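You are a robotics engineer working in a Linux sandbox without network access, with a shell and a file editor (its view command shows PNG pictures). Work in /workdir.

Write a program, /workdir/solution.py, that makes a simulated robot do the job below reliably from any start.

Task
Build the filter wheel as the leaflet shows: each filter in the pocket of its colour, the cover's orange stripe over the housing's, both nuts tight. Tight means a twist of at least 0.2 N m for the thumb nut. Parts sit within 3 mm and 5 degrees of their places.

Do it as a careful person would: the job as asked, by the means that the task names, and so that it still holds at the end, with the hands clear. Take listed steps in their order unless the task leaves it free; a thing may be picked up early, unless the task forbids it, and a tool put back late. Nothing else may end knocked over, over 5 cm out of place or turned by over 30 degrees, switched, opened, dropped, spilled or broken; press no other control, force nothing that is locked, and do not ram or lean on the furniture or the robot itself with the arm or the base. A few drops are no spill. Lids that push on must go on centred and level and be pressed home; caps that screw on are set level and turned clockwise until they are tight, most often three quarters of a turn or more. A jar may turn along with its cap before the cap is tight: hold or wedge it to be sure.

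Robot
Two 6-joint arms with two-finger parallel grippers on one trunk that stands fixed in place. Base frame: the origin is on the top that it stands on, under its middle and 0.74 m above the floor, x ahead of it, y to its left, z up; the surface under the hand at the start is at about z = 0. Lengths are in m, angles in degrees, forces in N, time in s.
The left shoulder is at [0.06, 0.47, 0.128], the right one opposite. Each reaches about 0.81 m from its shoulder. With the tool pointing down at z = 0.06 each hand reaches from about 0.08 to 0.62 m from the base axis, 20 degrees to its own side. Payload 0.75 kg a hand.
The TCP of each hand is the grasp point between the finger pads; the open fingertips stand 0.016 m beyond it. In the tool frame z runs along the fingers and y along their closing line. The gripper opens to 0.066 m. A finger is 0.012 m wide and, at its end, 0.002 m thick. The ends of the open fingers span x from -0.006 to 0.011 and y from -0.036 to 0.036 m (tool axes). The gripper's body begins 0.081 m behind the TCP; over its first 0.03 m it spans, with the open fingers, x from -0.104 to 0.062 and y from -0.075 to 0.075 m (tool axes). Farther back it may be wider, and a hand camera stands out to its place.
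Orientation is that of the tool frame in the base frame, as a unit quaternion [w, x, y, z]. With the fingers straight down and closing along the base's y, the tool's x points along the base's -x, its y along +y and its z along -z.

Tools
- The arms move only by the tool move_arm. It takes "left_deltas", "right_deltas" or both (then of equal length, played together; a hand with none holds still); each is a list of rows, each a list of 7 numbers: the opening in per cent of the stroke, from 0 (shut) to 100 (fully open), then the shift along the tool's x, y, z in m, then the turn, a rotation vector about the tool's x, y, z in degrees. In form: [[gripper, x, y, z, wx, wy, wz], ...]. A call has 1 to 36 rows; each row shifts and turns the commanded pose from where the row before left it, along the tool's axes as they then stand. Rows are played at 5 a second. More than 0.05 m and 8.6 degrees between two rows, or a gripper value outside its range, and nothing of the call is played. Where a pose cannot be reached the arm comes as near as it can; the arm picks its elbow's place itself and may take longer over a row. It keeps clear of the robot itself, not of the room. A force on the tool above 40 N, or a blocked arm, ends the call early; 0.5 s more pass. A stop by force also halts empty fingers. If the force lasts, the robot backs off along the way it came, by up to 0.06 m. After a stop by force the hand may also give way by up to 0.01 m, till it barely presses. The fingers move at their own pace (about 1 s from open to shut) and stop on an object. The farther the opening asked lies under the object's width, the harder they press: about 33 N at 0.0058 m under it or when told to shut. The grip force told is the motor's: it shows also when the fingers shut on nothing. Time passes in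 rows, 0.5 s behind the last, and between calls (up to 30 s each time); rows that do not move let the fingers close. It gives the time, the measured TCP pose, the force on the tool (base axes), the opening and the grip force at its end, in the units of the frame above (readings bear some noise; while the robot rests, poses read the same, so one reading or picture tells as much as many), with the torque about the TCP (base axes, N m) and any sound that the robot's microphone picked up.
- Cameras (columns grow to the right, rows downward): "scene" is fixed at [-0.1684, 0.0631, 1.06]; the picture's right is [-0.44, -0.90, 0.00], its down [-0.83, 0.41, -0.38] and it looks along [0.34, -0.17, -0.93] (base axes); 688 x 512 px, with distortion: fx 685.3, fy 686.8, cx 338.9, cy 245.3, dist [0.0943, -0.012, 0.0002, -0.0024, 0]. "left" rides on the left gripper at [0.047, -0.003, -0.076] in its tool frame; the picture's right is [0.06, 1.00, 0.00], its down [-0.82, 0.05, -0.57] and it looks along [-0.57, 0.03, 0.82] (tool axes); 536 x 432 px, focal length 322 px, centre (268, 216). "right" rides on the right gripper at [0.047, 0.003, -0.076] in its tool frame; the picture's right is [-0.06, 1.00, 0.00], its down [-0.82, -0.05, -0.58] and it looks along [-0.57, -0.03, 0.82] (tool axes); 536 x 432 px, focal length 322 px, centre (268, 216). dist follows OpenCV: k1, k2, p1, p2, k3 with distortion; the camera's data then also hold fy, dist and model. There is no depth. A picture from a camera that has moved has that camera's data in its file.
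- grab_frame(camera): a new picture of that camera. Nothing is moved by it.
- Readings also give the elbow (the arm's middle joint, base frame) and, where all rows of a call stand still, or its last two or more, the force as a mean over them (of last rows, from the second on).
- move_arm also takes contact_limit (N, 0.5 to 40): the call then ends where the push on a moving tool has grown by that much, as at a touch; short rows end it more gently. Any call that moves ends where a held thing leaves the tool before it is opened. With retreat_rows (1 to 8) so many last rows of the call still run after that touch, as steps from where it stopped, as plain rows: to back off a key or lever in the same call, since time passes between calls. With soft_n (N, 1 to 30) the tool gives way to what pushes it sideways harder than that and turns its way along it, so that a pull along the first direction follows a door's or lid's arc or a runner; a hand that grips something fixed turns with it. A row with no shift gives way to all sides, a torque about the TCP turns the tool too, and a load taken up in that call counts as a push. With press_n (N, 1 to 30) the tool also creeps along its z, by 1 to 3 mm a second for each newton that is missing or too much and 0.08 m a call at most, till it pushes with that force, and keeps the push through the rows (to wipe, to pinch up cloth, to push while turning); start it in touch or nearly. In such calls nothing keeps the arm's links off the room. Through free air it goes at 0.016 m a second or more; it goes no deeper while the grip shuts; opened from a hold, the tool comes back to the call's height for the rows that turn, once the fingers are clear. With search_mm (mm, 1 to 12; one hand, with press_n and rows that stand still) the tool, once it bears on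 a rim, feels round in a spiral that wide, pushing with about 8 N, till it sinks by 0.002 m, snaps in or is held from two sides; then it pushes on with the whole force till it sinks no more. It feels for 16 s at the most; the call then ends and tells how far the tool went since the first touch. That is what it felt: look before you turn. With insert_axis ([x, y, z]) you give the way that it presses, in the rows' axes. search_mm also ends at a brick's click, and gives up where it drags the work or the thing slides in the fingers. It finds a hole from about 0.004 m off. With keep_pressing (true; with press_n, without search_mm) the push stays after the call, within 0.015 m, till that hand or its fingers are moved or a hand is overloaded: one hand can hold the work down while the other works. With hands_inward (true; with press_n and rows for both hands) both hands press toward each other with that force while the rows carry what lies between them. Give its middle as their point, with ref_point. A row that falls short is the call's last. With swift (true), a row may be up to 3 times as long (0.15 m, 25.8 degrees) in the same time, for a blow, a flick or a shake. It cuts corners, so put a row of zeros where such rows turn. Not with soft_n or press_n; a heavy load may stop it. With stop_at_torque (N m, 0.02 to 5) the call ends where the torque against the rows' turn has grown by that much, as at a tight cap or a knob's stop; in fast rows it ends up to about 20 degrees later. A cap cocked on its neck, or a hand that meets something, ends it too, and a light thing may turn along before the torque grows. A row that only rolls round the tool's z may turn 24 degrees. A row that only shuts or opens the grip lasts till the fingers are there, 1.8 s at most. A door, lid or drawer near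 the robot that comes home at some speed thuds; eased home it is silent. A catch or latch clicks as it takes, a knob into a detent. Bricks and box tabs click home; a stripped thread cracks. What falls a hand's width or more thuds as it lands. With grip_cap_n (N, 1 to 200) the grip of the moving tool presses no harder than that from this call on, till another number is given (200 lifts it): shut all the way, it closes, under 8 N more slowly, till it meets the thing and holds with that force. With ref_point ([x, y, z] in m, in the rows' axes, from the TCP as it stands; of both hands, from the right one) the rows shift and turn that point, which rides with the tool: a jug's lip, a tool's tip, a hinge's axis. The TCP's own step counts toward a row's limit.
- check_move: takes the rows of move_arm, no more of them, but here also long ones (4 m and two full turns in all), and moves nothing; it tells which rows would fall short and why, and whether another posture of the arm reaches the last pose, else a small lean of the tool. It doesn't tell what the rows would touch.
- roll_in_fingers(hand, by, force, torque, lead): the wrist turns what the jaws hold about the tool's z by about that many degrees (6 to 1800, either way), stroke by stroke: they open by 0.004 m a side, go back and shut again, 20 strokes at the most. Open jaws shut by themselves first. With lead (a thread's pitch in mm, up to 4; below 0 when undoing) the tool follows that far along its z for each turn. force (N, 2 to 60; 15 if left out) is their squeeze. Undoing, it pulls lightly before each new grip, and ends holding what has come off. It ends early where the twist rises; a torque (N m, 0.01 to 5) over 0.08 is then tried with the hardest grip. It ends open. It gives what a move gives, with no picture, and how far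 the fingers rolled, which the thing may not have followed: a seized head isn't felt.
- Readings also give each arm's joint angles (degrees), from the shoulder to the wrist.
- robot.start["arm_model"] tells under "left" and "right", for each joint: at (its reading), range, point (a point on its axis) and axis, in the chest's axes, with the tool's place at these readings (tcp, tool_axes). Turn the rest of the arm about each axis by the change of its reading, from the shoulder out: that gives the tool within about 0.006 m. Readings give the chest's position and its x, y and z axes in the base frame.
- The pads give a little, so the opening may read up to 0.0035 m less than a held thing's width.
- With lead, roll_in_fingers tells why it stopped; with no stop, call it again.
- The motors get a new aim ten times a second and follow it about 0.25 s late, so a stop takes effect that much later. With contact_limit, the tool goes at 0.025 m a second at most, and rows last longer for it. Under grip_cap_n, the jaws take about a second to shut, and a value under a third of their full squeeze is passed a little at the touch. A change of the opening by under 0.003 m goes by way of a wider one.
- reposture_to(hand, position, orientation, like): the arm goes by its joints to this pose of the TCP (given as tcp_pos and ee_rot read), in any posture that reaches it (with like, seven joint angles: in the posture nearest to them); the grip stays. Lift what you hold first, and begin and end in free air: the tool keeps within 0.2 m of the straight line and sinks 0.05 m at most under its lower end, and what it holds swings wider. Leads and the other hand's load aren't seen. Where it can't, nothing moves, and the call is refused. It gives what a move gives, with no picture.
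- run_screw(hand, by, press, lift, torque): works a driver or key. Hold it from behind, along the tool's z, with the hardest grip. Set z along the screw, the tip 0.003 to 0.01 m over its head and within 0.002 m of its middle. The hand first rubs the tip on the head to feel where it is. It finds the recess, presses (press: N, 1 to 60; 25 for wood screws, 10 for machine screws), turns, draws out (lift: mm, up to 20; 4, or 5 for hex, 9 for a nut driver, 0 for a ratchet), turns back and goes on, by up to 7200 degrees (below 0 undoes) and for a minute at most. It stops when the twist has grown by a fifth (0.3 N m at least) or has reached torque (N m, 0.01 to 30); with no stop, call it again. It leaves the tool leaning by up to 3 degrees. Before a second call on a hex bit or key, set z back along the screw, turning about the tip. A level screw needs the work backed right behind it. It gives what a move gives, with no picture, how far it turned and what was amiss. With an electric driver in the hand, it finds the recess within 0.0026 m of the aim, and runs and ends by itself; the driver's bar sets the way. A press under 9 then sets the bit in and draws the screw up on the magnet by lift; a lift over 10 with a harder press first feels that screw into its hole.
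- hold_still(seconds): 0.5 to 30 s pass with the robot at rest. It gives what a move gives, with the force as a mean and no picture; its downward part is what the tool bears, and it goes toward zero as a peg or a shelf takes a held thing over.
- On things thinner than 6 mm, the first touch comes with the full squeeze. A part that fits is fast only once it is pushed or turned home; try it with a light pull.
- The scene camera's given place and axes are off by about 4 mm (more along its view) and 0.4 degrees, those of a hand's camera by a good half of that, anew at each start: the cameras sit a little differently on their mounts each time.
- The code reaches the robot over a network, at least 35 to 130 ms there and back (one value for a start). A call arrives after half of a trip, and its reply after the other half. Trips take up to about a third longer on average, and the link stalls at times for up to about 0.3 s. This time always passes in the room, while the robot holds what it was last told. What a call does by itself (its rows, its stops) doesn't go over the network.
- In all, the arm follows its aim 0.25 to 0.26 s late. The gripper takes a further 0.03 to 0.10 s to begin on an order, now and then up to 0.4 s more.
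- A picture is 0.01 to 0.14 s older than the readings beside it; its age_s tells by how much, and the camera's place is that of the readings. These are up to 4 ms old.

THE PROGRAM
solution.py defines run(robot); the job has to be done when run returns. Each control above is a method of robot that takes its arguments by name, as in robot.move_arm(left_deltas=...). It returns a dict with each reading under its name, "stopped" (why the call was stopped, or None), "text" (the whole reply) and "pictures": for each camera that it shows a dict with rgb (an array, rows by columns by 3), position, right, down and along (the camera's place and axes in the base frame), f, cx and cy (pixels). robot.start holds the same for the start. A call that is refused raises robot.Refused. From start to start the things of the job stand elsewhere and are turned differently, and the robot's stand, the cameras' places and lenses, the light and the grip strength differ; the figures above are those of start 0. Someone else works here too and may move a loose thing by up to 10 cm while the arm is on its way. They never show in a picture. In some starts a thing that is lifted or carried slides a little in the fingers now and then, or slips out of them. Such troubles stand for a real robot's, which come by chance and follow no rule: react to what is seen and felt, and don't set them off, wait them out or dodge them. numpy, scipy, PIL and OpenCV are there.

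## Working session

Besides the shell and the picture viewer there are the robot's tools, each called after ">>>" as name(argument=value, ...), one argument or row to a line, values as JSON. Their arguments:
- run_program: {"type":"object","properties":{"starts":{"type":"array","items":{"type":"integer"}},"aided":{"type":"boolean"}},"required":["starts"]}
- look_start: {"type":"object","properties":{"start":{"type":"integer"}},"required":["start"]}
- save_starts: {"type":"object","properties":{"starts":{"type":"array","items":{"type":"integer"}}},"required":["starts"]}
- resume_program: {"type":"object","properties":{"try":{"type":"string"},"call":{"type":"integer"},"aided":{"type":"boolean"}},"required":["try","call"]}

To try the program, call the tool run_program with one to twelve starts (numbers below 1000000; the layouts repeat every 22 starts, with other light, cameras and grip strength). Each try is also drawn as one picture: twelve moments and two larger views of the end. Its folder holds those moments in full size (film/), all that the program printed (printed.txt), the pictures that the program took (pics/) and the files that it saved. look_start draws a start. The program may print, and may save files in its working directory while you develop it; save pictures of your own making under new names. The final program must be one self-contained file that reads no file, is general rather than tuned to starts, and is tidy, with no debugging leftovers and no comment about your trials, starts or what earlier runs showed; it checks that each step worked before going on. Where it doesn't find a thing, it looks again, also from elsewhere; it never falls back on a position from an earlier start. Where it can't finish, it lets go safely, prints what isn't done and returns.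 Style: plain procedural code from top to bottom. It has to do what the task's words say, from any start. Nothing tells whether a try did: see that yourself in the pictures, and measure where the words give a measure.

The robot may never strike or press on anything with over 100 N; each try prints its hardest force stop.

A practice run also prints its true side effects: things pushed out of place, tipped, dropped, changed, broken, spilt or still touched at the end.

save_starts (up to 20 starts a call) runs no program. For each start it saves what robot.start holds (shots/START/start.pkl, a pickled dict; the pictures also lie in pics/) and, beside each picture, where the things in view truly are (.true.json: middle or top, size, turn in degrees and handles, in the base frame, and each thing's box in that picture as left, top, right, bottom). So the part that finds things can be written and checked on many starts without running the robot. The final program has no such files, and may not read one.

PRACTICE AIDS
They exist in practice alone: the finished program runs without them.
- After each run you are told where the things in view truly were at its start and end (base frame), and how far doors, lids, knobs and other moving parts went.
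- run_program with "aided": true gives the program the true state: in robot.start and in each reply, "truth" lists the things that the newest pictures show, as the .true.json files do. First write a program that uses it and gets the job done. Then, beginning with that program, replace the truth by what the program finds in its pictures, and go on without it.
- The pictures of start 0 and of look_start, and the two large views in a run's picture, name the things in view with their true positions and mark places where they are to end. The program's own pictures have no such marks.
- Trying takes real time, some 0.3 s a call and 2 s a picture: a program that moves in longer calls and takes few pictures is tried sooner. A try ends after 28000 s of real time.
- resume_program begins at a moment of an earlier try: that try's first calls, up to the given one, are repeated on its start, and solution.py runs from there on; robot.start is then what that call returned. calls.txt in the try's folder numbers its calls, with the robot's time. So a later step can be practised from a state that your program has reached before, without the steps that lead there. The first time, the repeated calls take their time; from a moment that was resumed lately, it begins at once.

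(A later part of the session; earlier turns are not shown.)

```bash
cd /workdir; cut -c1-600 runs/019_start1101/trace.txt
```

```text
[3] 13 {'stopped': None, 'text': "right hand would fall short: row 11, 12, 13 (row 11: the arm would meet the robot's body; short by 0.006 m and 0.0 degrees; no clear posture reaches the last pose from here)", 'right hand would fall short': "row 11, 12, 13 (row 11: the arm would meet the robot's body; short by 0.006 m and 0.0 degrees; no clear posture reaches the last pose from here)", 'truth': [{'name': 'filter disc', 'centre': [0.32, 0.191, 0.012], 'size': [0.121, 0.121, 0.023], 'yaw': -100.0, 'tilt': 0, 'foot_top_z': [0.0, 0.023]}, {'name': 'red filter', 'centre': [0.127, -0.357, 0.009], 's
[6] 7 {'stopped': None, 'text': "right hand would fall short: row 6, 7 (row 6: the arm would meet the robot's body; short by 0.017 m and 0.0 degrees; no clear posture reaches the last pose from here)", 'right hand would fall short': "row 6, 7 (row 6: the arm would meet the robot's body; short by 0.017 m and 0.0 degrees; no clear posture reaches the last pose from here)", 'truth': [{'name': 'filter disc', 'centre': [0.32, 0.191, 0.012], 'size': [0.121, 0.121, 0.023], 'yaw': -100.0, 'tilt': 0, 'foot_top_z': [0.0, 0.023]}, {'name': 'red filter', 'centre': [0.127, -0.357, 0.009], 'size': [0.028, 0
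[13] base 110 0 ooooooooooo
[24] base 110 8 ooooooooooo
[35] base 110 -8 ooooooooooo
[41] 7 {'stopped': None, 'text': "right hand would fall short: row 6, 7 (row 6: the arm would meet the robot's body; short by 0.015 m and 0.0 degrees; no clear posture reaches the last pose from here; it does with the tool turned by [-26.0, 15.0, 0.0] degrees about the base axes)", 'right hand would fall short': "row 6, 7 (row 6: the arm would meet the robot's body; short by 0.015 m and 0.0 degrees; no clear posture reaches the last pose from here; it does with the tool turned by [-26.0, 15.0, 0.0] degrees about the base axes)", 'truth': [{'name': 'filter disc', 'centre': [0.32, 0.191, 0.012],
[46] base 110 15 ooooooooooo
[47] 13 {'stopped': None, 'text': "right hand would fall short: row 13 (row 13: the arm would meet the robot's body; short by 0.062 m and 0.0 degrees; no clear posture reaches the last pose from here; it does with the tool turned by [-21.0, 21.0, 0.0] degrees about the base axes)", 'right hand would fall short': "row 13 (row 13: the arm would meet the robot's body; short by 0.062 m and 0.0 degrees; no clear posture reaches the last pose from here; it does with the tool turned by [-21.0, 21.0, 0.0] degrees about the base axes)", 'truth': [{'name': 'filter disc', 'centre': [0.32, 0.191, 0.012], 
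[52] 7 {'stopped': None, 'text': "right hand would fall short: row 7 (row 7: the arm would meet the robot's body; short by 0.019 m and 0.0 degrees; no clear posture reaches the last pose from here; it does with the tool turned by [-14.0, -4.0, 0.0] degrees about the base axes)", 'right hand would fall short': "row 7 (row 7: the arm would meet the robot's body; short by 0.019 m and 0.0 degrees; no clear posture reaches the last pose from here; it does with the tool turned by [-14.0, -4.0, 0.0] degrees about the base axes)", 'truth': [{'name': 'filter disc', 'centre': [0.32, 0.191, 0.012], 'size
[57] base 125 0 XooooXXoooo
[68] base 125 8 ooooo.Xoooo
[79] base 125 -8 XooooXooooo
[90] base 125 15 ooooo.Xoooo
[101] base 140 0 XoooX.XoooX
[112] base 140 8 XoooX..oooX
[123] base 140 -8 XoooXXXoooX
[134] base 140 15 XoooX..oooo
[145] base 160 0 .XXX...XXXX
[156] base 160 8 .XXX...XXXX
[167] base 160 -8 .XXXX..XXX.
[178] base 160 15 XXXX....XXX
[189] base 190 0 ...........
[200] base 190 8 ...........
[211] base 190 -8 ...........
[222] base 190 15 ...........
[233] left (15, 90, 0) .XXXoo.XXX.
[244] left (82, 18, 0) XXoXXXX...X
[255] right (82, 18, 0) XX..XXXXooX
[266] left (83, -58, 0) .o.........
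[277] left (-3, 200, 0) ...........
[288] left (110, 0, 0) ..X........
[299] left (160, 23, 0) ...........
[310] left (140, 23, 0) ...........
```

```bash
cd /workdir; ls; ls src dev; wc -l src/*.py; cat build.sh; cat src/1_head.py src/2_arm.py
```

```text
__pycache__
build.sh
dev
pics
runs
shots
solution.py
src
start0
view
dev:
__pycache__
ba.py
base.py
cal.py
cal2.py
col.py
data.py
f1.py
f1s.py
fing.py
fing2.py
fing3.py
geo2.py
geo3.py
geo_h.py
geo_h2.py
geo_p.py
kin.py
mont.py
rect.py
replay.py
resume.txt
t1.py
tail.py
tr.sh
views.pkl
vis.py

src:
1_head.py
2_arm.py
3_edges.py
4_models.py
5_find.py
6_search.py
7_grips.py
8_handling.py
9_run.py
x_base.py
x_chk.py
x_exp.py
x_scan.py
  125 src/1_head.py
  205 src/2_arm.py
  179 src/3_edges.py
  162 src/4_models.py
  129 src/5_find.py
   91 src/6_search.py
   81 src/7_grips.py
  222 src/8_handling.py
   45 src/9_run.py
   98 src/x_base.py
   28 src/x_chk.py
  122 src/x_exp.py
   19 src/x_scan.py
 1506 total
#!/bin/bash
# build.sh [last part] ; FINAL=1 leaves the harness out
cd /workdir/src
if [ -n "$1" ]; then cat [1-4]_*.py $1 > ../solution.py; else cat [0-9]_*.py > ../solution.py; fi
[ -z "$FINAL" ] && cat ../dev/tail.py >> ../solution.py
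python -m py_compile ../solution.py && wc -l ../solution.py
"""Builds the filter wheel: disc, five filters, cover and two thumb nuts.

Lengths are in mm. A pose is a 4 x 4 matrix in the base frame. The frame of a part lies in the
middle of its underside, with z up and x toward the red pocket, the port or the window.
"""
from types import SimpleNamespace

import cv2
import numpy as np

HANDS = ("left", "right")
SIDE = {"left": 1, "right": -1}
UP = np.array([0.0, 0.0, 1.0])
DEG = np.pi / 180

# Measures of the parts.
HOUSING_HALF, HOUSING_TOP, BORE, STUD_TOP, WASHER_TOP = 76.8, 32.0, 63.0, 53.0, 12.0
STUDS = ((60.0, -60.0), (-60.0, 60.0))
DISC_TOP, POCKET_CIRCLE = 8.0, 42.0
POCKETS = {"red": 0, "yellow": -72, "green": -144, "blue": 144, "purple": 72}
PLATE_TOP, PORT = 5.6, 42.0
# Where the fingers take a part: x and radius of the round grip, its top, height of the fingertips.
GRIPS = {"disc": (0.0, 15.0, 22.0, 11.0), "cover": (PORT, 17.8, 21.1, 9.0),
         "filter": (0.0, 13.6, 17.0, 8.0), "nut": (0.0, 12.6, 15.0, 5.5)}
OUTER_RADIUS = {"disc": 60.2, "cover": 106.0, "filter": 14.0, "nut": 13.0}
# For each kind of part: the height of its underside when it is in place (a nut: before it is screwed
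# down), how far above that it is lined up, and by how much it may miss that height.
SEATS = {"disc": (12.0, 32.0, 2.5), "filter": (14.7, 20.0, 2.7), "cover": (32.0, 30.0, 4.0), "nut": (43.4, 17.0, 5.0)}
PITCH, TIGHT, COVER_NUT = 1.0, 0.2, 37.6

# Colours: hue in degrees, and the change of red, green and blue from grey into the colour.
HUES = {"red": 3, "yellow": 45, "green": 132, "blue": 222, "purple": 271, "nut": 41, "stripe": 22}
TINTS = {name: 0.6 * np.array(tint) for name, tint in {
    "red": (1, -0.5, -0.5), "yellow": (0.55, 0.45, -1), "green": (-0.75, 1, -0.25),
    "blue": (-0.85, -0.15, 1), "purple": (0.25, -1, 0.75), "nut": (0.75, 0.25, -1),
    "stripe": (1, 0, -1)}.items()}
BRIGHTER = np.ones(3) / 3
ANY_STEP = np.zeros(3)

# The arms.
FINGERTIP, STROKE, WRIST_LENGTH, REACH = 16.3, 66.0, 200.0, 593.0
MAX_TWIST = 165 * DEG
CARRY_HEIGHT = 105.0
BACK_OFF = np.array([1.4, 3.0, 2.4, 1.5, -2.0, 2.0]) * DEG
STROKE_TURN = 310
# The robot's camera post and the feet of its arms, as (height, radius).
POST = ((35, 42), (70, 34), (130, 22), (200, 22), (270, 22))
ARM_FOOT = ((14, 104), (70, 66))
# Where the left hand searches the table from, as (x, y, yaw), and where it views the housing from, as
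# (distance back from its middle, height, yaw). The right hand does the mirror image.
LOOKOUTS = ((200, 100, 0), (300, 270, 0), (320, 200, 60), (220, 290, 90), (150, 250, 180), (170, 100, -170))
CALIBRATION_VIEWS = ((0, 150, 0), (60, 115, -135), (70, 115, -45), (0, 105, 80))

job = SimpleNamespace()


class Stuck(Exception):
    """The job cannot go on."""


# ---------------------------------------------------------------- poses

def pose(turn=np.eye(3), place=(0, 0, 0)):
    result = np.eye(4)
    result[:3, :3], result[:3, 3] = turn, place
    return result


def turn_by(vector):
    return cv2.Rodrigues(np.array(vector, float))[0]


def turn_vector(turn):
    sine = np.array([turn[2, 1] - turn[1, 2], turn[0, 2] - turn[2, 0], turn[1, 0] - turn[0, 1]]) / 2
    size = np.linalg.norm(sine)
    return sine * np.arctan2(size, (np.trace(turn) - 1) / 2) / size if size > 1e-12 else sine


def inverse(frame):
    return pose(frame[:3, :3].T, -frame[:3, :3].T @ frame[:3, 3])


def apply(frame, points):
    return np.asarray(points, float) @ frame[:3, :3].T + frame[:3, 3]


def nudge(step):
    return pose(turn_by(step[3:]), step[:3])


def difference(first, second):
    """The shift and turn from the first pose to the second, in the axes of the first."""
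    between = inverse(first) @ second
    return np.r_[between[:3, 3], turn_vector(between[:3, :3])]


def level(x, y, z=0.0, yaw=0.0):
    return pose(turn_by(UP * yaw), (x, y, z))


def pointing_down(place, yaw):
    return pose(turn_by(UP * yaw) @ np.diag([-1.0, 1.0, -1.0]), place)


def raised(frame, height):
    return pose(frame[:3, :3], frame[:3, 3] + UP * height)


def yaw_of(frame):
    return np.arctan2(-frame[0, 1], frame[1, 1])


def tilt_of(frame):
    return np.arccos(min(abs(frame[2, 2]), 1.0))


def wrap(angle):
    return (angle + np.pi) % (2 * np.pi) - np.pi


def apart(first, second):
    """The distance between two poses, seen from above."""
    return np.linalg.norm(first[:2, 3] - second[:2, 3])


# ---------------------------------------------------------------- arms

JOINTS = [0, 1, 3, 4, 5, 6]


def describe_arm(start, hand):
    model, chest = start["arm_model"][hand], np.array(start["chest position"])
    axes = np.array(model["axis"])[JOINTS]
    points = (np.array(model["point"])[JOINTS] + chest) * 1000
    tool = pose(nearest_turn(np.array(model["tool_axes"]).T), (np.array(model["tcp"]) + chest) * 1000)
    return SimpleNamespace(
        at=np.array(model["at"])[JOINTS] * DEG, axes=axes / np.linalg.norm(axes, axis=1)[:, None],
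        points=points, tool=tool, shoulder=points[1], mount=nominal_mount(hand),
        aim=read_pose(hand), opening=STROKE, load=None)


def nearest_turn(matrix):
    left, _, right = np.linalg.svd(matrix)
    return left @ right


def forward(hand, angles):
    """The tool's pose at these joint angles, and its Jacobian in base axes."""
    arm, frame, axes, points = job.arms[hand], np.eye(4), [], []
    for axis, point, angle in zip(arm.axes, arm.points, angles - arm.at):
        axes.append(frame[:3, :3] @ axis)
        points.append(apply(frame, point))
        turn = turn_by(axis * angle)
        frame = frame @ pose(turn, point - turn @ point)
    frame = frame @ arm.tool
    return frame, np.c_[np.cross(axes, frame[:3, 3] - np.array(points)), axes].T


def solve_angles(hand, goal, angles):
    weight = np.array([1, 1, 1, 300, 300, 300])
    for _ in range(30):
        frame, jacobian = forward(hand, angles)
        miss = weight * np.r_[goal[:3, 3] - frame[:3, 3], turn_vector(goal[:3, :3] @ frame[:3, :3].T)]
        if np.abs(miss).max() < 0.005:
            break
        jacobian = jacobian * weight[:, None]
        step = np.linalg.solve(jacobian.T @ jacobian + 10 * np.eye(6), jacobian.T @ miss)
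        angles = angles + step * min(1, 0.3 / np.abs(step).max())
    return angles


def read_pose(hand):
    w, *vector = job.reply[hand + "_ee_rot"]
    size = max(np.linalg.norm(vector), 1e-9)
    turn = turn_by(np.array(vector) * 2 * np.arctan2(size, w) / size)
    return pose(turn, np.array(job.reply[hand + "_tcp_pos"]) * 1000)


def read_angles(hand):
    rounded = np.array(job.reply[hand + "_joint angles"])[JOINTS] * DEG
    return (rounded + solve_angles(hand, read_pose(hand), rounded)) / 2


def read_opening(hand):
    return job.reply[hand + "_opening"] * 1000


def offsets(hand):
    """How far the true joint angles lie from their readings, as far as is known by now."""
    return job.errors[6 * HANDS.index(hand):][:6]


def tool_pose(hand):
    return forward(hand, read_angles(hand) + offsets(hand))[0]


def bearing(hand, place):
    x, y = (place - job.arms[hand].shoulder)[:2]
    return np.arctan2(y, x)


def twist(hand, frame):
    """The turn of the tool against the arm, which the last joint limits."""
    return wrap(yaw_of(frame) - bearing(hand, frame[:3, 3]))


def strain(hand, frame):
    """How awkward the pose is for this arm: near 0 if it is easy, infinite if it is out of reach."""
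    stretch = np.linalg.norm(frame[:3, 3] - WRIST_LENGTH * frame[:3, 2] - job.arms[hand].shoulder)
    turn = abs(twist(hand, frame))
    if stretch > REACH or turn > MAX_TWIST:
        return np.inf
    return max(stretch - REACH + 20, 0) / 5 + (turn / MAX_TWIST) ** 2 + 4 * (turn > MAX_TWIST - 10 * DEG)


def rows_along(start, frames, opening):
    rows = []
    for frame in frames:
        step = difference(start, frame)
        count = int(max(1, np.ceil(np.linalg.norm(step[:3]) / 48), np.ceil(np.linalg.norm(step[3:]) / DEG / 8.4)))
        for index in range(count):
            shift = turn_by(step[3:] * index / count).T @ step[:3] / count / 1000
            rows.append([100 * opening / STROKE, *shift.tolist(), *(step[3:] / count / DEG).tolist()])
        start = frame
    return rows


def play(hand, frames, **options):
    """Leads the aim through these poses, given as the motors read them. Tells whether it got there."""
    arm = job.arms[hand]
    rows = rows_along(arm.aim, frames, arm.opening)
    for first in range(0, len(rows), 36):
        job.reply = job.robot.move_arm(**{hand + "_deltas": rows[first:first + 36]}, **options)
        if job.reply["stopped"] or "out of reach" in job.reply["text"]:
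            arm.aim = read_pose(hand)
            return False
    arm.aim = frames[-1]
    return True


def angles_along(hand, frames):
    """The joint readings at which the tool truly takes these poses."""
    angles, path = read_angles(hand), []
    for frame in frames:
        angles = solve_angles(hand, frame, angles)
        path.append(angles - offsets(hand))
    return path


def as_read(hand, frames):
    return [forward(hand, angles)[0] for angles in angles_along(hand, frames)]


def set_opening(hand, opening):
    job.arms[hand].opening = opening
    play(hand, [job.arms[hand].aim] * 2)


def pulled_in(hand, place, margin=-6):
    """The place itself, or the nearest one at that height which the arm can reach."""
    shoulder = job.arms[hand].shoulder
    limit = np.sqrt((REACH - margin) ** 2 - (place[2] + WRIST_LENGTH - shoulder[2]) ** 2)
    out = (place - shoulder)[:2]
    return np.r_[shoulder[:2] + out * min(1, limit / np.linalg.norm(out)), place[2]]


def pushed_out(hand, place):
    """The nearest place where the hand can turn clear of the camera post and of its own arm."""
    for centre, room in ((np.zeros(2), 175), (job.arms[hand].shoulder[:2], 230)):
        out = place[:2] - centre
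        place = np.r_[centre + out * max(1, room / np.linalg.norm(out)), place[2]]
    return place


def route(hand, start, goal, height):
    """Poses that lead up to that height, across and down to the goal."""
    first, last = (pulled_in(hand, np.r_[frame[:2, 3], max(height, frame[2, 3])]) for frame in (start, goal))
    leaving, arriving = (pointing_down(pushed_out(hand, place), yaw_of(frame))
                         for place, frame in ((first, start), (last, goal)))
    twists = [twist(hand, start) + wrap(twist(hand, leaving) - twist(hand, start)),
              twist(hand, goal) + wrap(twist(hand, arriving) - twist(hand, goal))]
    count = int(max(np.linalg.norm(last - first) / 32, abs(twists[1] - twists[0]) / DEG / 5.5)) + 1
    frames = [pose(start[:3, :3], first)]
    for share in (1 - np.cos(np.linspace(0, np.pi, count + 1))) / 2:
        place = pushed_out(hand, leaving[:3, 3] + share * (arriving[:3, 3] - leaving[:3, 3]))
        turn = np.clip(twists[0] + share * (twists[1] - twists[0]), -MAX_TWIST, MAX_TWIST)
        frames.append(pointing_down(place, bearing(hand, place) + turn))
    return frames + [pose(goal[:3, :3], last), goal]


def travel(hand, goal, height=CARRY_HEIGHT):
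    """Takes the tool over the parts to the goal, sending the other arm away first."""
    other = HANDS[1 - HANDS.index(hand)]
    if SIDE[other] * read_pose(other)[1, 3] < 330 and SIDE[hand] * goal[1, 3] < 330:
        park(other)
    return play(hand, as_read(hand, route(hand, tool_pose(hand), goal, height)))


def park(hand):
    return play(hand, as_read(hand, route(hand, tool_pose(hand), parking_pose(hand), 160)))


def parking_pose(hand):
    return pointing_down((330, 450 * SIDE[hand], 190), 0)


def settle(hand, goal, tolerance):
    """Brings the tool exactly to a pose close by.

    Friction leaves each joint behind its aim, so the joints come in from the same side every time,
    the side on which a descent goes on, and what they then lack is added to the next aim.
    """
    angles = angles_along(hand, [goal])[0]
    approach = [forward(hand, angles - share * BACK_OFF)[0] for share in (1, 1, 0.6, 0.3, 0.1, 0)]
    for attempt in range(5):
        play(hand, approach)
        arm = job.arms[hand]
        arm.aim = arm.aim @ nudge(difference(arm.aim, read_pose(hand)) * (0.6 if attempt else 1))
        miss = difference(goal, tool_pose(hand))
        if np.linalg.norm(miss[:2]) < tolerance and abs(miss[2]) < 2 and np.linalg.norm(miss[3:]) < tolerance * DEG:
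            return True
    return False


def shift_up(hand, height, step=4.0, **options):
    """Moves the aim straight up, or down for a height below zero."""
    aim, count = job.arms[hand].aim, int(np.ceil(abs(height) / step))
    return play(hand, [raised(aim, height * (index + 1) / count) for index in range(count)], **options)
```

```bash
cd /workdir; cat src/3_edges.py src/4_models.py
```

```text
# ---------------------------------------------------------------- pictures and edge fitting
# An outline is an array with one row for each point on an edge: the point, the edge's direction,
# the direction across it, and the change of colour to be expected in that direction.

def make_view(picture, camera=None):
    if camera is None:
        axes = np.array([picture["right"], picture["down"], picture["along"]]).T
        camera = pose(nearest_turn(axes), np.array(picture["position"]) * 1000)
    return SimpleNamespace(
        image=picture["rgb"].astype(np.float32), camera=camera,
        focal=np.array([picture["f"], picture.get("fy", picture["f"])]),
        centre=np.array([picture["cx"], picture["cy"]]) - 0.5,
        lens=np.array(picture.get("dist", np.zeros(5)), float),
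        free=np.ones(picture["rgb"].shape[:2], np.uint8))


def project(view, points):
    points = apply(inverse(view.camera), points)
    flat = points[..., :2] / np.maximum(points[..., 2:], 5)
    if view.lens.any():
        k1, k2, p1, p2, k3 = view.lens
        x, y, square = flat[..., :1], flat[..., 1:], np.minimum((flat ** 2).sum(-1, keepdims=True), 1.0)
        flat = flat * (1 + square * (k1 + square * (k2 + square * k3))) + np.concatenate(
            [2 * p1 * x * y + p2 * (square + 2 * x * x), p1 * (square + 2 * y * y) + 2 * p2 * x * y], -1)
    return flat * view.focal + view.centre


def is_free(view, pixels):
    rows, columns = view.free.shape
    u, v = np.round(pixels).astype(int).T
    inside = (u >= 3) & (u < columns - 3) & (v >= 3) & (v < rows - 3)
    return inside & (view.free[np.clip(v, 0, rows - 1), np.clip(u, 0, columns - 1)] > 0)


def blank_out(view, pixels, margin=4):
    """Leaves the convex hull of these pixels out of all fits."""
    hull = np.zeros_like(view.free)
    cv2.fillConvexPoly(hull, cv2.convexHull(np.int32(np.clip(pixels, -3000, 3000))), 1)
    view.free = view.free * (1 - cv2.dilate(hull, cv2.getStructuringElement(cv2.MORPH_ELLIPSE, (2 * margin + 1,) * 2)))


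def edge_rows(points, along, across, step):
    return np.hstack([np.broadcast_to(part, points.shape) for part in (points, along, across, step)])


def line(start, end, across, step, count, inset=0.0):
    start, span = np.array(start, float), np.subtract(end, start)
    shares = inset + (1 - 2 * inset) * (np.arange(count) + 0.5) / count
    return edge_rows(start + shares[:, None] * span, span / np.linalg.norm(span), across, step)


def circle(x, y, z, radius, step, count):
    angles = (np.arange(count) + 0.5) * 2 * np.pi / count
    out = np.c_[np.cos(angles), np.sin(angles), np.zeros(count)]
    return edge_rows(out * radius + (x, y, z), np.cross(UP, out), out, step)


def flanks(x, y, low, high, radius, eye, step, count):
    """The two straight sides of an upright cylinder."""
    toward = eye[:2] - (x, y)
    spread = np.arccos(radius / max(np.linalg.norm(toward), radius))
    angles = np.arctan2(toward[1], toward[0]) + np.array([-spread, spread])
    return np.vstack([line(out * radius + (x, y, low), out * radius + (x, y, high), out, step, count)
                      for out in np.c_[np.cos(angles), np.sin(angles), np.zeros(2)]])


def facing(outline, eye):
    return ((eye - outline[:, :3]) * outline[:, 6:9]).sum(1)


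def near_side(outline, eye, margin=0.0):
    return outline[facing(outline, eye) > margin]


def far_side(outline, eye, margin=0.0):
    return outline[facing(outline, eye) <= -margin]


def sight_at(outline, eye, height):
    """Where the lines of sight to the edge points pass that height."""
    toward = eye - outline[:, :3]
    return outline[:, :2] + toward[:, :2] * ((height - outline[:, 2]) / toward[:, 2])[:, None]


def not_behind(outline, eye, x, y, low, high, radius):
    """The edge points that an upright cylinder leaves in sight."""
    hidden = np.zeros(len(outline), bool)
    for height in np.linspace(low, high, 5):
        hidden |= (height > outline[:, 2]) & (np.linalg.norm(sight_at(outline, eye, height) - (x, y), axis=1) < radius)
    return outline[~hidden]


def moved(outline, frame):
    turn = frame[:3, :3].T
    return np.c_[apply(frame, outline[:, :3]), outline[:, 3:6] @ turn, outline[:, 6:9] @ turn, outline[:, 9:]]


def in_picture(view, frame, model):
    """The points of the model's outline that the view can show, their pixels and their normals."""
    outline = model(apply(inverse(frame), view.camera[:3, 3]))
    placed = moved(outline, frame)
    pixels = project(view, placed[:, :3])
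    normals = (project(view, placed[:, :3] + 0.1 * placed[:, 3:6]) - pixels)[:, ::-1] * (1, -1)
    across = project(view, placed[:, :3] + 0.1 * placed[:, 6:9]) - pixels
    normals *= (np.sign((normals * across).sum(1)) / (np.linalg.norm(normals, axis=1) + 1e-12))[:, None]
    shown = is_free(view, pixels)
    return outline[shown], pixels[shown], normals[shown]


def find_edges(view, pixels, normals, steps, reach):
    """Looks along each normal for the expected change of colour. Gives its pixel and its strength."""
    distances = np.arange(-reach - 1.5, reach + 1.51, 0.5)
    profile = 0
    for aside in (-1, 0, 1):
        grid = np.float32((pixels + aside * normals[:, ::-1] * (-1, 1))[:, None] + distances[:, None] * normals[:, None])
        profile = profile + cv2.remap(view.image, grid[..., 0], grid[..., 1], cv2.INTER_LINEAR,
                                      borderMode=cv2.BORDER_REPLICATE) / 3
    slope = (profile[:, 4:] - profile[:, :-4] + profile[:, 3:-1] - profile[:, 1:-3]) / 3
    score = np.where(steps.any(1)[:, None], (slope * steps[:, None]).sum(2), np.sqrt((slope ** 2).mean(2)))
    distances, middle = distances[3:-3], score[:, 1:-1]
    peaks = np.where((middle >= score[:, :-2]) & (middle > score[:, 2:]), np.maximum(middle, 0), 0)
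    best, index = np.argmax(peaks * np.exp(-(distances / reach) ** 2), 1), np.arange(len(pixels))
    before, top, after = (score[index, best + shift] for shift in range(3))
    found = distances[best] + 0.25 * np.clip((before - after) / np.minimum(before - 2 * top + after, -1e-6), -1, 1)
    return pixels + found[:, None] * normals, peaks[index, best]


def fit(view, frame, model, leeway, expected=None, reaches=(8, 5, 3, 2, 2)):
    """Fits the model's pose to the edges in the picture.

    leeway is how far the pose may lie from the expected one: mm across, mm up, tilt and yaw in
    degrees. The result holds the pose, its covariance, and how many of the edge points agree.
    """
    expected = frame if expected is None else expected
    across, up, tilt, yaw = leeway
    prior = np.diag(np.array([across, across, up, tilt * DEG, tilt * DEG, yaw * DEG]) ** -2.0)
    result = SimpleNamespace(pose=frame, covariance=np.linalg.inv(prior), count=0, share=0.0)
    for reach in reaches:
        outline, pixels, normals = in_picture(view, frame, model)
        if len(outline) < 10:
            return result
        targets, strength = find_edges(view, pixels, normals, outline[:, 9:], reach)
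        strength = np.minimum(strength / 10, 1) * (strength > 2.5) * is_free(view, targets)
        for _ in range(4):
            misses = [((targets - project(view, apply(frame @ nudge(step), outline[:, :3]))) * normals).sum(1)
                      for step in np.vstack([np.zeros(6), np.eye(6) * 1e-4])]
            miss, jacobian = misses[0], (misses[0] - np.array(misses[1:])).T * 1e4
            weight = 4 * strength / (1 + (5 * miss / reach) ** 2)
            information = jacobian.T @ (jacobian * weight[:, None]) + prior
            pull = jacobian.T @ (weight * miss) - prior @ difference(expected, frame)
            frame = frame @ nudge(np.linalg.solve(information, pull))
    count = int(((np.abs(miss) < 0.9) & (strength > 0)).sum())
    return SimpleNamespace(pose=frame, covariance=np.linalg.inv(information), count=count, share=count / len(outline))


def shift_to_edges(view, frame, model, span, yaws=(0,)):
    """Slides the outline over the picture by up to span pixels. Gives the pose that suits it best."""
    smooth, free = cv2.GaussianBlur(view.image, (0, 0), 1.5), view.free[..., None]
    slopes = np.concatenate([cv2.Sobel(smooth, -1, 1, 0) * free, cv2.Sobel(smooth, -1, 0, 1) * free], 2) / 8
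    slopes = np.pad(slopes, ((span, span), (span, span), (0, 0)))
    best_score, best = 0, frame
    for yaw in yaws:
        turned = frame @ level(0, 0, 0, yaw * DEG)
        outline, pixels, normals = in_picture(view, turned, model)
        score = np.zeros((span + 1, span + 1), np.float32)
        thin = slice(None, None, max(1, len(outline) // 150))
        for (u, v), normal, step in zip(np.round(pixels[thin]).astype(int), normals[thin], outline[thin, 9:]):
            if step.any():
                patch = slopes[v:v + 2 * span + 1:2, u:u + 2 * span + 1:2]
                score += np.clip(patch @ np.float32(np.outer(normal, step).ravel()), -2, 6) * thin.step
        if score.max() > best_score:
            shift = 2 * np.array(np.unravel_index(score.argmax(), score.shape))[::-1] - span
            before, after = (view.camera[:3, :3] @ np.r_[(pixel - view.centre) / view.focal, 1]
                             for pixel in (pixels.mean(0), pixels.mean(0) + shift))
            swing = turn_by(np.cross(before, after) / np.linalg.norm(before) / np.linalg.norm(after))
            best_score, best = score.max(), pose(swing, view.camera[:3, 3] - swing @ view.camera[:3, 3]) @ turned
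    return best


# ---------------------------------------------------------------- outlines of the parts, as seen from eye

def square_outline(half, z):
    end = half - 8.3
    return np.vstack([line((side * half, -end, z), (side * half, end, z), (side, 0, 0), BRIGHTER, 30) for side in (-1, 1)]
                     + [line((-end, side * half, z), (end, side * half, z), (0, side, 0), BRIGHTER, 30) for side in (-1, 1)])


def stripe_outline(z):
    step, outer, inner, end = -TINTS["stripe"], -75.65, -67.9, 45.2
    return np.vstack([line((outer, -end, z), (outer, end, z), (-1, 0, 0), step, 24),
                      line((inner, -end, z), (inner, end, z), (1, 0, 0), step, 24)]
                     + [line((outer, side * end, z), (inner, side * end, z), (0, side, 0), step, 4, 0.15) for side in (-1, 1)])


def pocket_place(colour):
    return POCKET_CIRCLE * np.cos(POCKETS[colour] * DEG), POCKET_CIRCLE * np.sin(POCKETS[colour] * DEG)


def shell_outline(eye):
    """What shows of the housing whatever is in it."""
    foot = near_side(square_outline(HOUSING_HALF, 0), eye)
    studs = [flanks(x, y, HOUSING_TOP + 7, STUD_TOP - 4, 3.04, eye, -BRIGHTER, 8) for x, y in STUDS]
    return np.vstack([far_side(square_outline(HOUSING_HALF, HOUSING_TOP), eye), foot[np.abs(foot[:, 0]) > 16],
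                      far_side(circle(0, 0, HOUSING_TOP, BORE, BRIGHTER, 90), eye, 20),
                      stripe_outline(HOUSING_TOP), *studs])


def seen_in_bore(outline, eye):
    return outline[np.linalg.norm(sight_at(outline, eye, HOUSING_TOP), axis=1) < BORE - 1]


def housing_outline(eye):
    inside = np.vstack([far_side(circle(0, 0, 10, 62.7, -BRIGHTER, 90), eye, 20),
                        far_side(circle(0, 0, WASHER_TOP, 15.5, -BRIGHTER, 40), eye),
                        near_side(circle(0, 0, 10, 15.5, -BRIGHTER, 40), eye)])
    return np.vstack([shell_outline(eye), seen_in_bore(inside, eye)])


def disc_outline(eye):
    rings = [circle(*pocket_place(colour), DISC_TOP, radius, sign * TINTS[colour], 28)
             for colour in POCKETS for radius, sign in ((18.0, -1), (15.37, 1))]
    face = not_behind(np.vstack(rings + [circle(0, 0, DISC_TOP, 60.2, ANY_STEP, 60)]), eye, 0, 0, DISC_TOP, 22, 16)
    return np.vstack([face, circle(0, 0, 21.8, 15, ANY_STEP, 30), circle(0, 0, 21.8, 4.25, BRIGHTER, 12),
                      circle(-9.5, 0, 21.8, 2.44, BRIGHTER, 10)])


def knob_outline(eye, radius, low, top, tint):
    rim = circle(0, 0, top, radius, -tint, 60)
    near = near_side(rim, eye)
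    near[:, 9:] = ANY_STEP
    return np.vstack([far_side(rim, eye), near, near_side(circle(0, 0, low, radius, -tint, 60), eye),
                      flanks(0, 0, low + 1, top - 1, radius, eye, -tint, 6)])


def filter_outline(eye, colour):
    return np.vstack([knob_outline(eye, 13.6, 5.4, 17, TINTS[colour]), circle(0, 0, 17, 11.57, BRIGHTER, 50)])


def seated_filter_outline(eye, colour):
    """A filter in its pocket shows little but its top."""
    return np.vstack([circle(0, 0, 17, 13.6, ANY_STEP, 40), circle(0, 0, 17, 11.57, BRIGHTER, 50),
                      flanks(0, 0, 9, 16, 13.6, eye, -TINTS[colour], 5)])


def nut_outline(eye):
    return np.vstack([knob_outline(eye, 12.56, 5.9, 15, TINTS["nut"]), circle(0, 0, 15, 3.34, BRIGHTER, 16)])


def cover_outline(eye):
    bushings = [circle(x, y, PLATE_TOP, radius, sign * BRIGHTER, 14)
                for x, y in STUDS for radius, sign in ((8.37, 1), (4.65, -1))]
    plate = np.vstack([stripe_outline(PLATE_TOP), *bushings])
    rim, bore = circle(PORT, 0, 21.1, 17.8, ANY_STEP, 50), circle(PORT, 0, 21.1, 12.64, ANY_STEP, 40)
    return np.vstack([not_behind(plate, eye, PORT, 0, PLATE_TOP, 21, 18.5), near_side(rim, eye), bore,
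                      far_side(circle(PORT, 0, 21.1, 17.8, BRIGHTER, 50), eye),
                      near_side(circle(PORT, 0, PLATE_TOP, 17.8, BRIGHTER, 50), eye),
                      flanks(PORT, 0, PLATE_TOP, 21, 17.8, eye, BRIGHTER, 6)])


def kind_of(name):
    return "filter" if name in POCKETS else name


def model_of(name):
    if name in POCKETS:
        return lambda eye: filter_outline(eye, name)
    return {"housing": housing_outline, "disc": disc_outline, "cover": cover_outline, "nut": nut_outline}[name]


def finger_corners(opening, side):
    """Both ends of a fingertip, and a point up each of the finger's two edges, in the tool frame."""
    half = opening / 2
    return np.array([[8.75, half + 0.4, 16.6], [-1.2, half, 15.6], [15.9, half + 15.8, -19.1],
                     [-21, half + 5.4, -39.1]]) * (1, side, 1)


def fingers_outline(opening):
    edges = []
    for side in (-1, 1):
        front, back, up_front, up_back = finger_corners(opening, side)
        edges += [line(front, back, (0, -side, 0), BRIGHTER, 10, 0.15), line(front, up_front, (1, 0, 0), BRIGHTER, 16, 0.04),
                  line(back, up_back, (0, -side, 0), BRIGHTER, 24, 0.04)]
    return np.vstack(edges)


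# ---------------------------------------------------------------- looking with the hand cameras

def nominal_mount(hand):
    side = SIDE[hand]
    axes = np.array([[0.0583 * side, 0.9983, 0], [-0.8177, 0.0478 * side, -0.5736], [-0.5726, 0.0335 * side, 0.8192]])
    return pose(nearest_turn(axes.T), (47, -3 * side, -76))


def take_picture(camera):
    return job.robot.grab_frame(camera=camera)["pictures"][camera]


def find_mount(hand):
    """Measures where the camera sits on the open hand, from the fingertips in its picture."""
    view = make_view(take_picture(hand), np.eye(4))
    found = fit(view, inverse(nominal_mount(hand)), lambda eye: fingers_outline(read_opening(hand)),
                (2, 3, 0.23, 0.23), reaches=(16, 10, 5, 3, 2))
    if found.share > 0.6:
        job.arms[hand].mount = inverse(found.pose)
    return found.share > 0.6


def look(hand):
    """A new picture of the hand's camera, with the fingers blanked out."""
    tool = tool_pose(hand)
    view = make_view(take_picture(hand), tool @ job.arms[hand].mount)
    for side in (-1, 1):
        front, back, up_front, up_back = project(view, apply(tool, finger_corners(read_opening(hand), side)))
        knuckle = front + (up_front - front) * min(1, 55 / max(up_front[1] - front[1], 1))
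        blank_out(view, [front, back, knuckle, back + 20 * (up_back - back)])
        blank_out(view, [knuckle, back + 20 * (up_back - back), (268 + 900 * side, knuckle[1] - 35), (268 + 900 * side, 900)])
    return view


def learn_offsets(hand, found):
    """Refines the arm's joint offsets and the housing's place from a fit of the housing: a Kalman update."""
    tool, jacobian = forward(hand, read_angles(hand) + offsets(hand))
    seen, known, first = found.pose, housing_pose(), 6 * HANDS.index(hand)
    miss = np.r_[known[:3, 3] - seen[:3, 3], turn_vector(known[:3, :3] @ seen[:3, :3].T)]
    slopes = np.zeros((6, 15))
    slopes[:, first:first + 6] = jacobian
    slopes[:3, first:first + 6] += np.cross(jacobian[3:].T, seen[:3, 3] - tool[:3, 3]).T
    slopes[[0, 1, 5], [12, 13, 14]] = -1
    turn = np.kron(np.eye(2), seen[:3, :3])
    noise = 9 * turn @ found.covariance @ turn.T + np.diag([0.6] * 3 + [0.2 * DEG] * 3) ** 2
    job.doubt += np.diag([0.03 * DEG] * 12 + [0, 0, 0]) ** 2
    gain = job.doubt @ slopes.T @ np.linalg.inv(slopes @ job.doubt @ slopes.T + noise)
    job.errors += gain @ miss
    job.doubt -= gain @ slopes @ job.doubt


def housing_pose():
    x, y, yaw = job.errors[12:]
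    return level(x, y, 0, yaw)
```

```bash
cd /workdir; cat src/5_find.py src/6_search.py
```

```text
# ---------------------------------------------------------------- finding parts anywhere in a picture

CELL, MAP_HEIGHT = 1.5, 11.0
GROUND = np.dstack(np.mgrid[-60:600:CELL, -540:540:CELL])


def top_view(view):
    """The picture as a map of the table, in colours relative to the table's grey."""
    points = np.dstack([GROUND, np.full(GROUND.shape[:2], MAP_HEIGHT)])
    pixels, sight = np.float32(project(view, points)), points - view.camera[:3, 3]
    slant = np.hypot(sight[..., 0], sight[..., 1]) / -sight[..., 2]
    shown = (cv2.remap(view.free, pixels, None, cv2.INTER_NEAREST) > 0) & (slant < 2.6)
    image = cv2.remap(view.image, pixels, None, cv2.INTER_LINEAR, borderMode=cv2.BORDER_REPLICATE)
    samples = np.vstack([image[shown & (GROUND[..., 0] < 450)][::7], view.image[0, :1]])
    grey = np.maximum(np.median(samples[samples[:, 1] >= 0.7 * np.percentile(samples[:, 1], 90)], 0), 1)
    image = np.float32(np.where(shown[..., None], image / grey, 1))
    hue, saturation, value = cv2.split(cv2.cvtColor(image, cv2.COLOR_RGB2HSV))
    rough = cv2.morphologyEx(value, cv2.MORPH_GRADIENT, round_kernel(3)) > 0.2
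    return SimpleNamespace(shown=shown, slant=slant, grey=grey, hue=hue, saturation=saturation * (value > 0.15),
                           value=value, rough=rough)


def round_kernel(radius, hole=-1):
    steps = np.arange(-13, 14) * CELL
    distance = np.hypot(*np.meshgrid(steps, steps))
    return np.uint8((distance <= radius) & (distance > hole))


def has_hue(top, name, tolerance):
    return np.abs((top.hue - HUES[name] + 180) % 360 - 180) < tolerance


def patches(top, name, width):
    """The patches of this colour that are at least that wide, each as the cells it covers."""
    mask = np.uint8(has_hue(top, name, 11 if HUES[name] < 90 else 22) & (top.saturation > 0.27))
    for outline in cv2.findContours(mask, cv2.RETR_EXTERNAL, cv2.CHAIN_APPROX_SIMPLE)[0]:
        if cv2.contourArea(outline) * CELL ** 2 < 1500:
            cv2.drawContours(mask, [outline], 0, 1, -1)
    count, labels = cv2.connectedComponents(cv2.morphologyEx(mask, cv2.MORPH_OPEN, round_kernel(width / 2)))
    return [np.nonzero(labels == index) for index in range(1, count)]


def on_leaflet(top, place):
    """Tells a drawing from a part: it lies far back, with print all round it."""
    distance = np.hypot(GROUND[..., 0] - place[0], GROUND[..., 1] - place[1])
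    around = top.shown & (distance > 28) & (distance < 58)
    return place[0] > 430 and top.rough[around].sum() >= 0.105 * around.sum()


def brightness(view, top, points):
    """The brightness at those of the points that show, relative to the table's."""
    pixels = project(view, points)
    u, v = np.round(pixels[is_free(view, pixels)]).astype(int).T
    return (view.image[v, u] / top.grey).mean(1) if len(u) > len(pixels) / 3 else np.ones(1)


def ring_points(x, y, z, radius, count=24):
    return circle(x, y, z, radius, ANY_STEP, count)[:, :3]


def spot_knobs(view, top, name):
    """The filters of this colour, or the nuts, the likeliest first. A nut has a dark hole."""
    found = []
    for cells in patches(top, name, 10):
        place = GROUND[cells].mean(0)
        size = len(cells[0]) * CELL ** 2 / (560 + 270 * top.slant[cells].mean())
        if not 0.6 < size < 1.5 or np.median(top.saturation[cells]) < 0.35 or on_leaflet(top, place):
            continue
        if name in ("yellow", "nut"):
            middles = place + np.mgrid[-3:4:1.5, -3:4:1.5].reshape(2, -1).T
            hole = min(brightness(view, top, ring_points(x, y, 15, 1.2, 6)).mean() for x, y in middles)
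            if (hole < 0.72 * np.median(brightness(view, top, ring_points(*place, 15, 8)))) != (name == "nut"):
                continue
        found.append((abs(size - 1.05), level(*place)))
    return [place for _, place in sorted(found, key=lambda entry: entry[0])]


def spot_disc(top):
    """Searches all places and turns for the five coloured rings."""
    ring, inside = (np.float32(kernel) / kernel.sum() for kernel in (round_kernel(19, 14.5), round_kernel(11)))
    answers = {}
    for colour in POCKETS:
        strength = np.float32(np.minimum(top.saturation / 0.3, 1) * has_hue(top, colour, 18))
        answers[colour] = np.sqrt(np.maximum(cv2.filter2D(strength, -1, ring - inside), 0))
    best_score, found = 2.1, []
    for yaw in np.arange(0, 360, 4) * DEG:
        score = 0
        for colour in POCKETS:
            shift = apply(level(0, 0, 0, yaw), (*pocket_place(colour), 0))[:2] / CELL
            score = score + np.roll(answers[colour], -np.round(shift).astype(int), (0, 1))
        if score.max() > best_score:
            best_score, found = score.max(), [level(*GROUND[np.unravel_index(score.argmax(), score.shape)], 0, yaw)]
    return found


def beside_stripe(view, points, height):
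    """The two poses of a square whose orange stripe, at that height, covers these points of the map."""
    eye, across = view.camera[:3, 3], np.linalg.eigh(np.cov(points.T))[1][:, 0]
    middle = eye[:2] + (points.mean(0) - eye[:2]) * (eye[2] - height) / (eye[2] - MAP_HEIGHT)
    return [level(*middle + 71.8 * inward, 0, np.arctan2(inward[1], inward[0])) for inward in (across, -across)]


def spot_striped(view, top, name):
    """Finds the housing by the dark bore beside its stripe, and the cover by its dark port."""
    best_count, found = 0, []
    for cells in patches(top, "stripe", 3):
        points = GROUND[cells]
        if not 60 < np.linalg.norm(np.ptp(points, axis=0)) < 135 or points[:, 0].mean() > 500:
            continue
        bore = ring_points(0, 0, HOUSING_TOP, 58)
        guesses = [frame for frame in beside_stripe(view, points, HOUSING_TOP)
                   if np.percentile(brightness(view, top, apply(frame, bore)), (20, 85)) @ (2, 1) < 1.15]
        if name == "cover":
            port = ring_points(PORT, 0, 18, 14.5)
            guesses = [frame for frame in beside_stripe(view, points, PLATE_TOP)
                       if not guesses and frame[0, 3] < 500 and np.median(brightness(view, top, apply(frame, port))) < 0.45]
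        for frame in guesses:
            fitted = fit(view, frame, model_of(name), (5, 0.5, 0.3, 3), reaches=(5, 3, 2))
            if fitted.count > best_count and fitted.share > 0.4:
                best_count, found = fitted.count, [level(*fitted.pose[:2, 3], 0, yaw_of(fitted.pose))]
    return found


def spot(view, top, name):
    if name == "disc":
        return spot_disc(top)
    if name in ("housing", "cover"):
        return spot_striped(view, top, name)
    return spot_knobs(view, top, name)[:2 if name == "nut" else 1]
# ---------------------------------------------------------------- keeping track of the parts
# job.loose and job.built list the parts that lie about and those that are in place, as (name, pose).

def places_of(name):
    return [place for other, place in job.loose if other == name]


def forget(name, place):
    job.loose = [(other, where) for other, where in job.loose
                 if other != name or name == "nut" and apart(where, place) > 30]


def remember(name, place):
    forget(name, place)
    job.loose.append((name, place))


def hide_built_nuts(view):
    for name, place in job.built:
        if name == "nut":
            blank_out(view, project(view, apply(place, hull_of(name))), 8)


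def survey(view):
    """Notes all the parts that the picture shows and that are still needed."""
    hide_built_nuts(view)
    top = top_view(view)
    for name in dict.fromkeys(job.wanted):
        for place in spot(view, top, name):
            remember(name, place)


def search(name):
    """Looks for a part that isn't known: with the scene camera, then with the hands from many places."""
    if not places_of(name):
        for hand in HANDS:
            park(hand)
        survey(make_view(take_picture("scene")))
    for height, swing in ((260, 0), (200, 35)):
        for hand in HANDS:
            for x, y, yaw in LOOKOUTS:
                if places_of(name):
                    return
                job.arms[hand].opening = STROKE
                travel(hand, pointing_down((x, y * SIDE[hand], height), (yaw - swing) * SIDE[hand] * DEG))
                survey(look(hand))
    if not places_of(name):
        raise Stuck(f"the {title_of(name)} is nowhere to be seen")


def title_of(name):
    return f"{name} filter" if name in POCKETS else name


def best_fit(view, name, guesses, leeway):
    """The best fit of the part from any of these guesses, or None if none suits the picture."""
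    model, yaws = model_of(name), (0,) if kind_of(name) in ("filter", "nut") else (-6, -3, 0, 3, 6)
    fits = [fit(view, start, model, leeway, guess)
            for guess in guesses for start in (guess, shift_to_edges(view, guess, model, 44, yaws))]
    best = max(fits, key=lambda found: found.count * found.share)
    return best if best.share > 0.45 and best.count > 45 else None


def locate(hand, name, place):
    """Measures a part that should lie below the hand, though it may have been moved. Gives the fit or None."""
    view = look(hand)
    hide_built_nuts(view)
    guesses = [place]
    spotted = sorted(spot(view, top_view(view), name), key=lambda where: apart(where, place))
    for where in spotted[:1]:
        sight = view.camera[:3, 3] - where[:3, 3]
        heights = (0, 16, 32) if name != "housing" and apart(where, housing_pose()) < 115 else (0,)
        guesses += [pose(where[:3, :3], where[:3, 3] + sight * height / sight[2]) for height in heights]
    return best_fit(view, name, guesses, (10, 10, 3, 4))


def calibrate(hand):
    """Shows the housing to the hand from several sides, to learn the offsets of the arm's joints."""
    good = 0
    for back, height, yaw in CALIBRATION_VIEWS:
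        for rise, swing in ((0, 0), (30, 20)):
            turn = (yaw - swing) * SIDE[hand] * DEG
            place = apply(housing_pose() @ level(0, 0, 0, turn), (-back, 0, height + rise))
            travel(hand, pointing_down(pulled_in(hand, place, 12), turn))
            found = locate(hand, "housing", housing_pose())
            if found:
                learn_offsets(hand, found)
                good += 1
                break
    if good < 2:
        raise Stuck(f"the {hand} hand cannot make out the housing")
```

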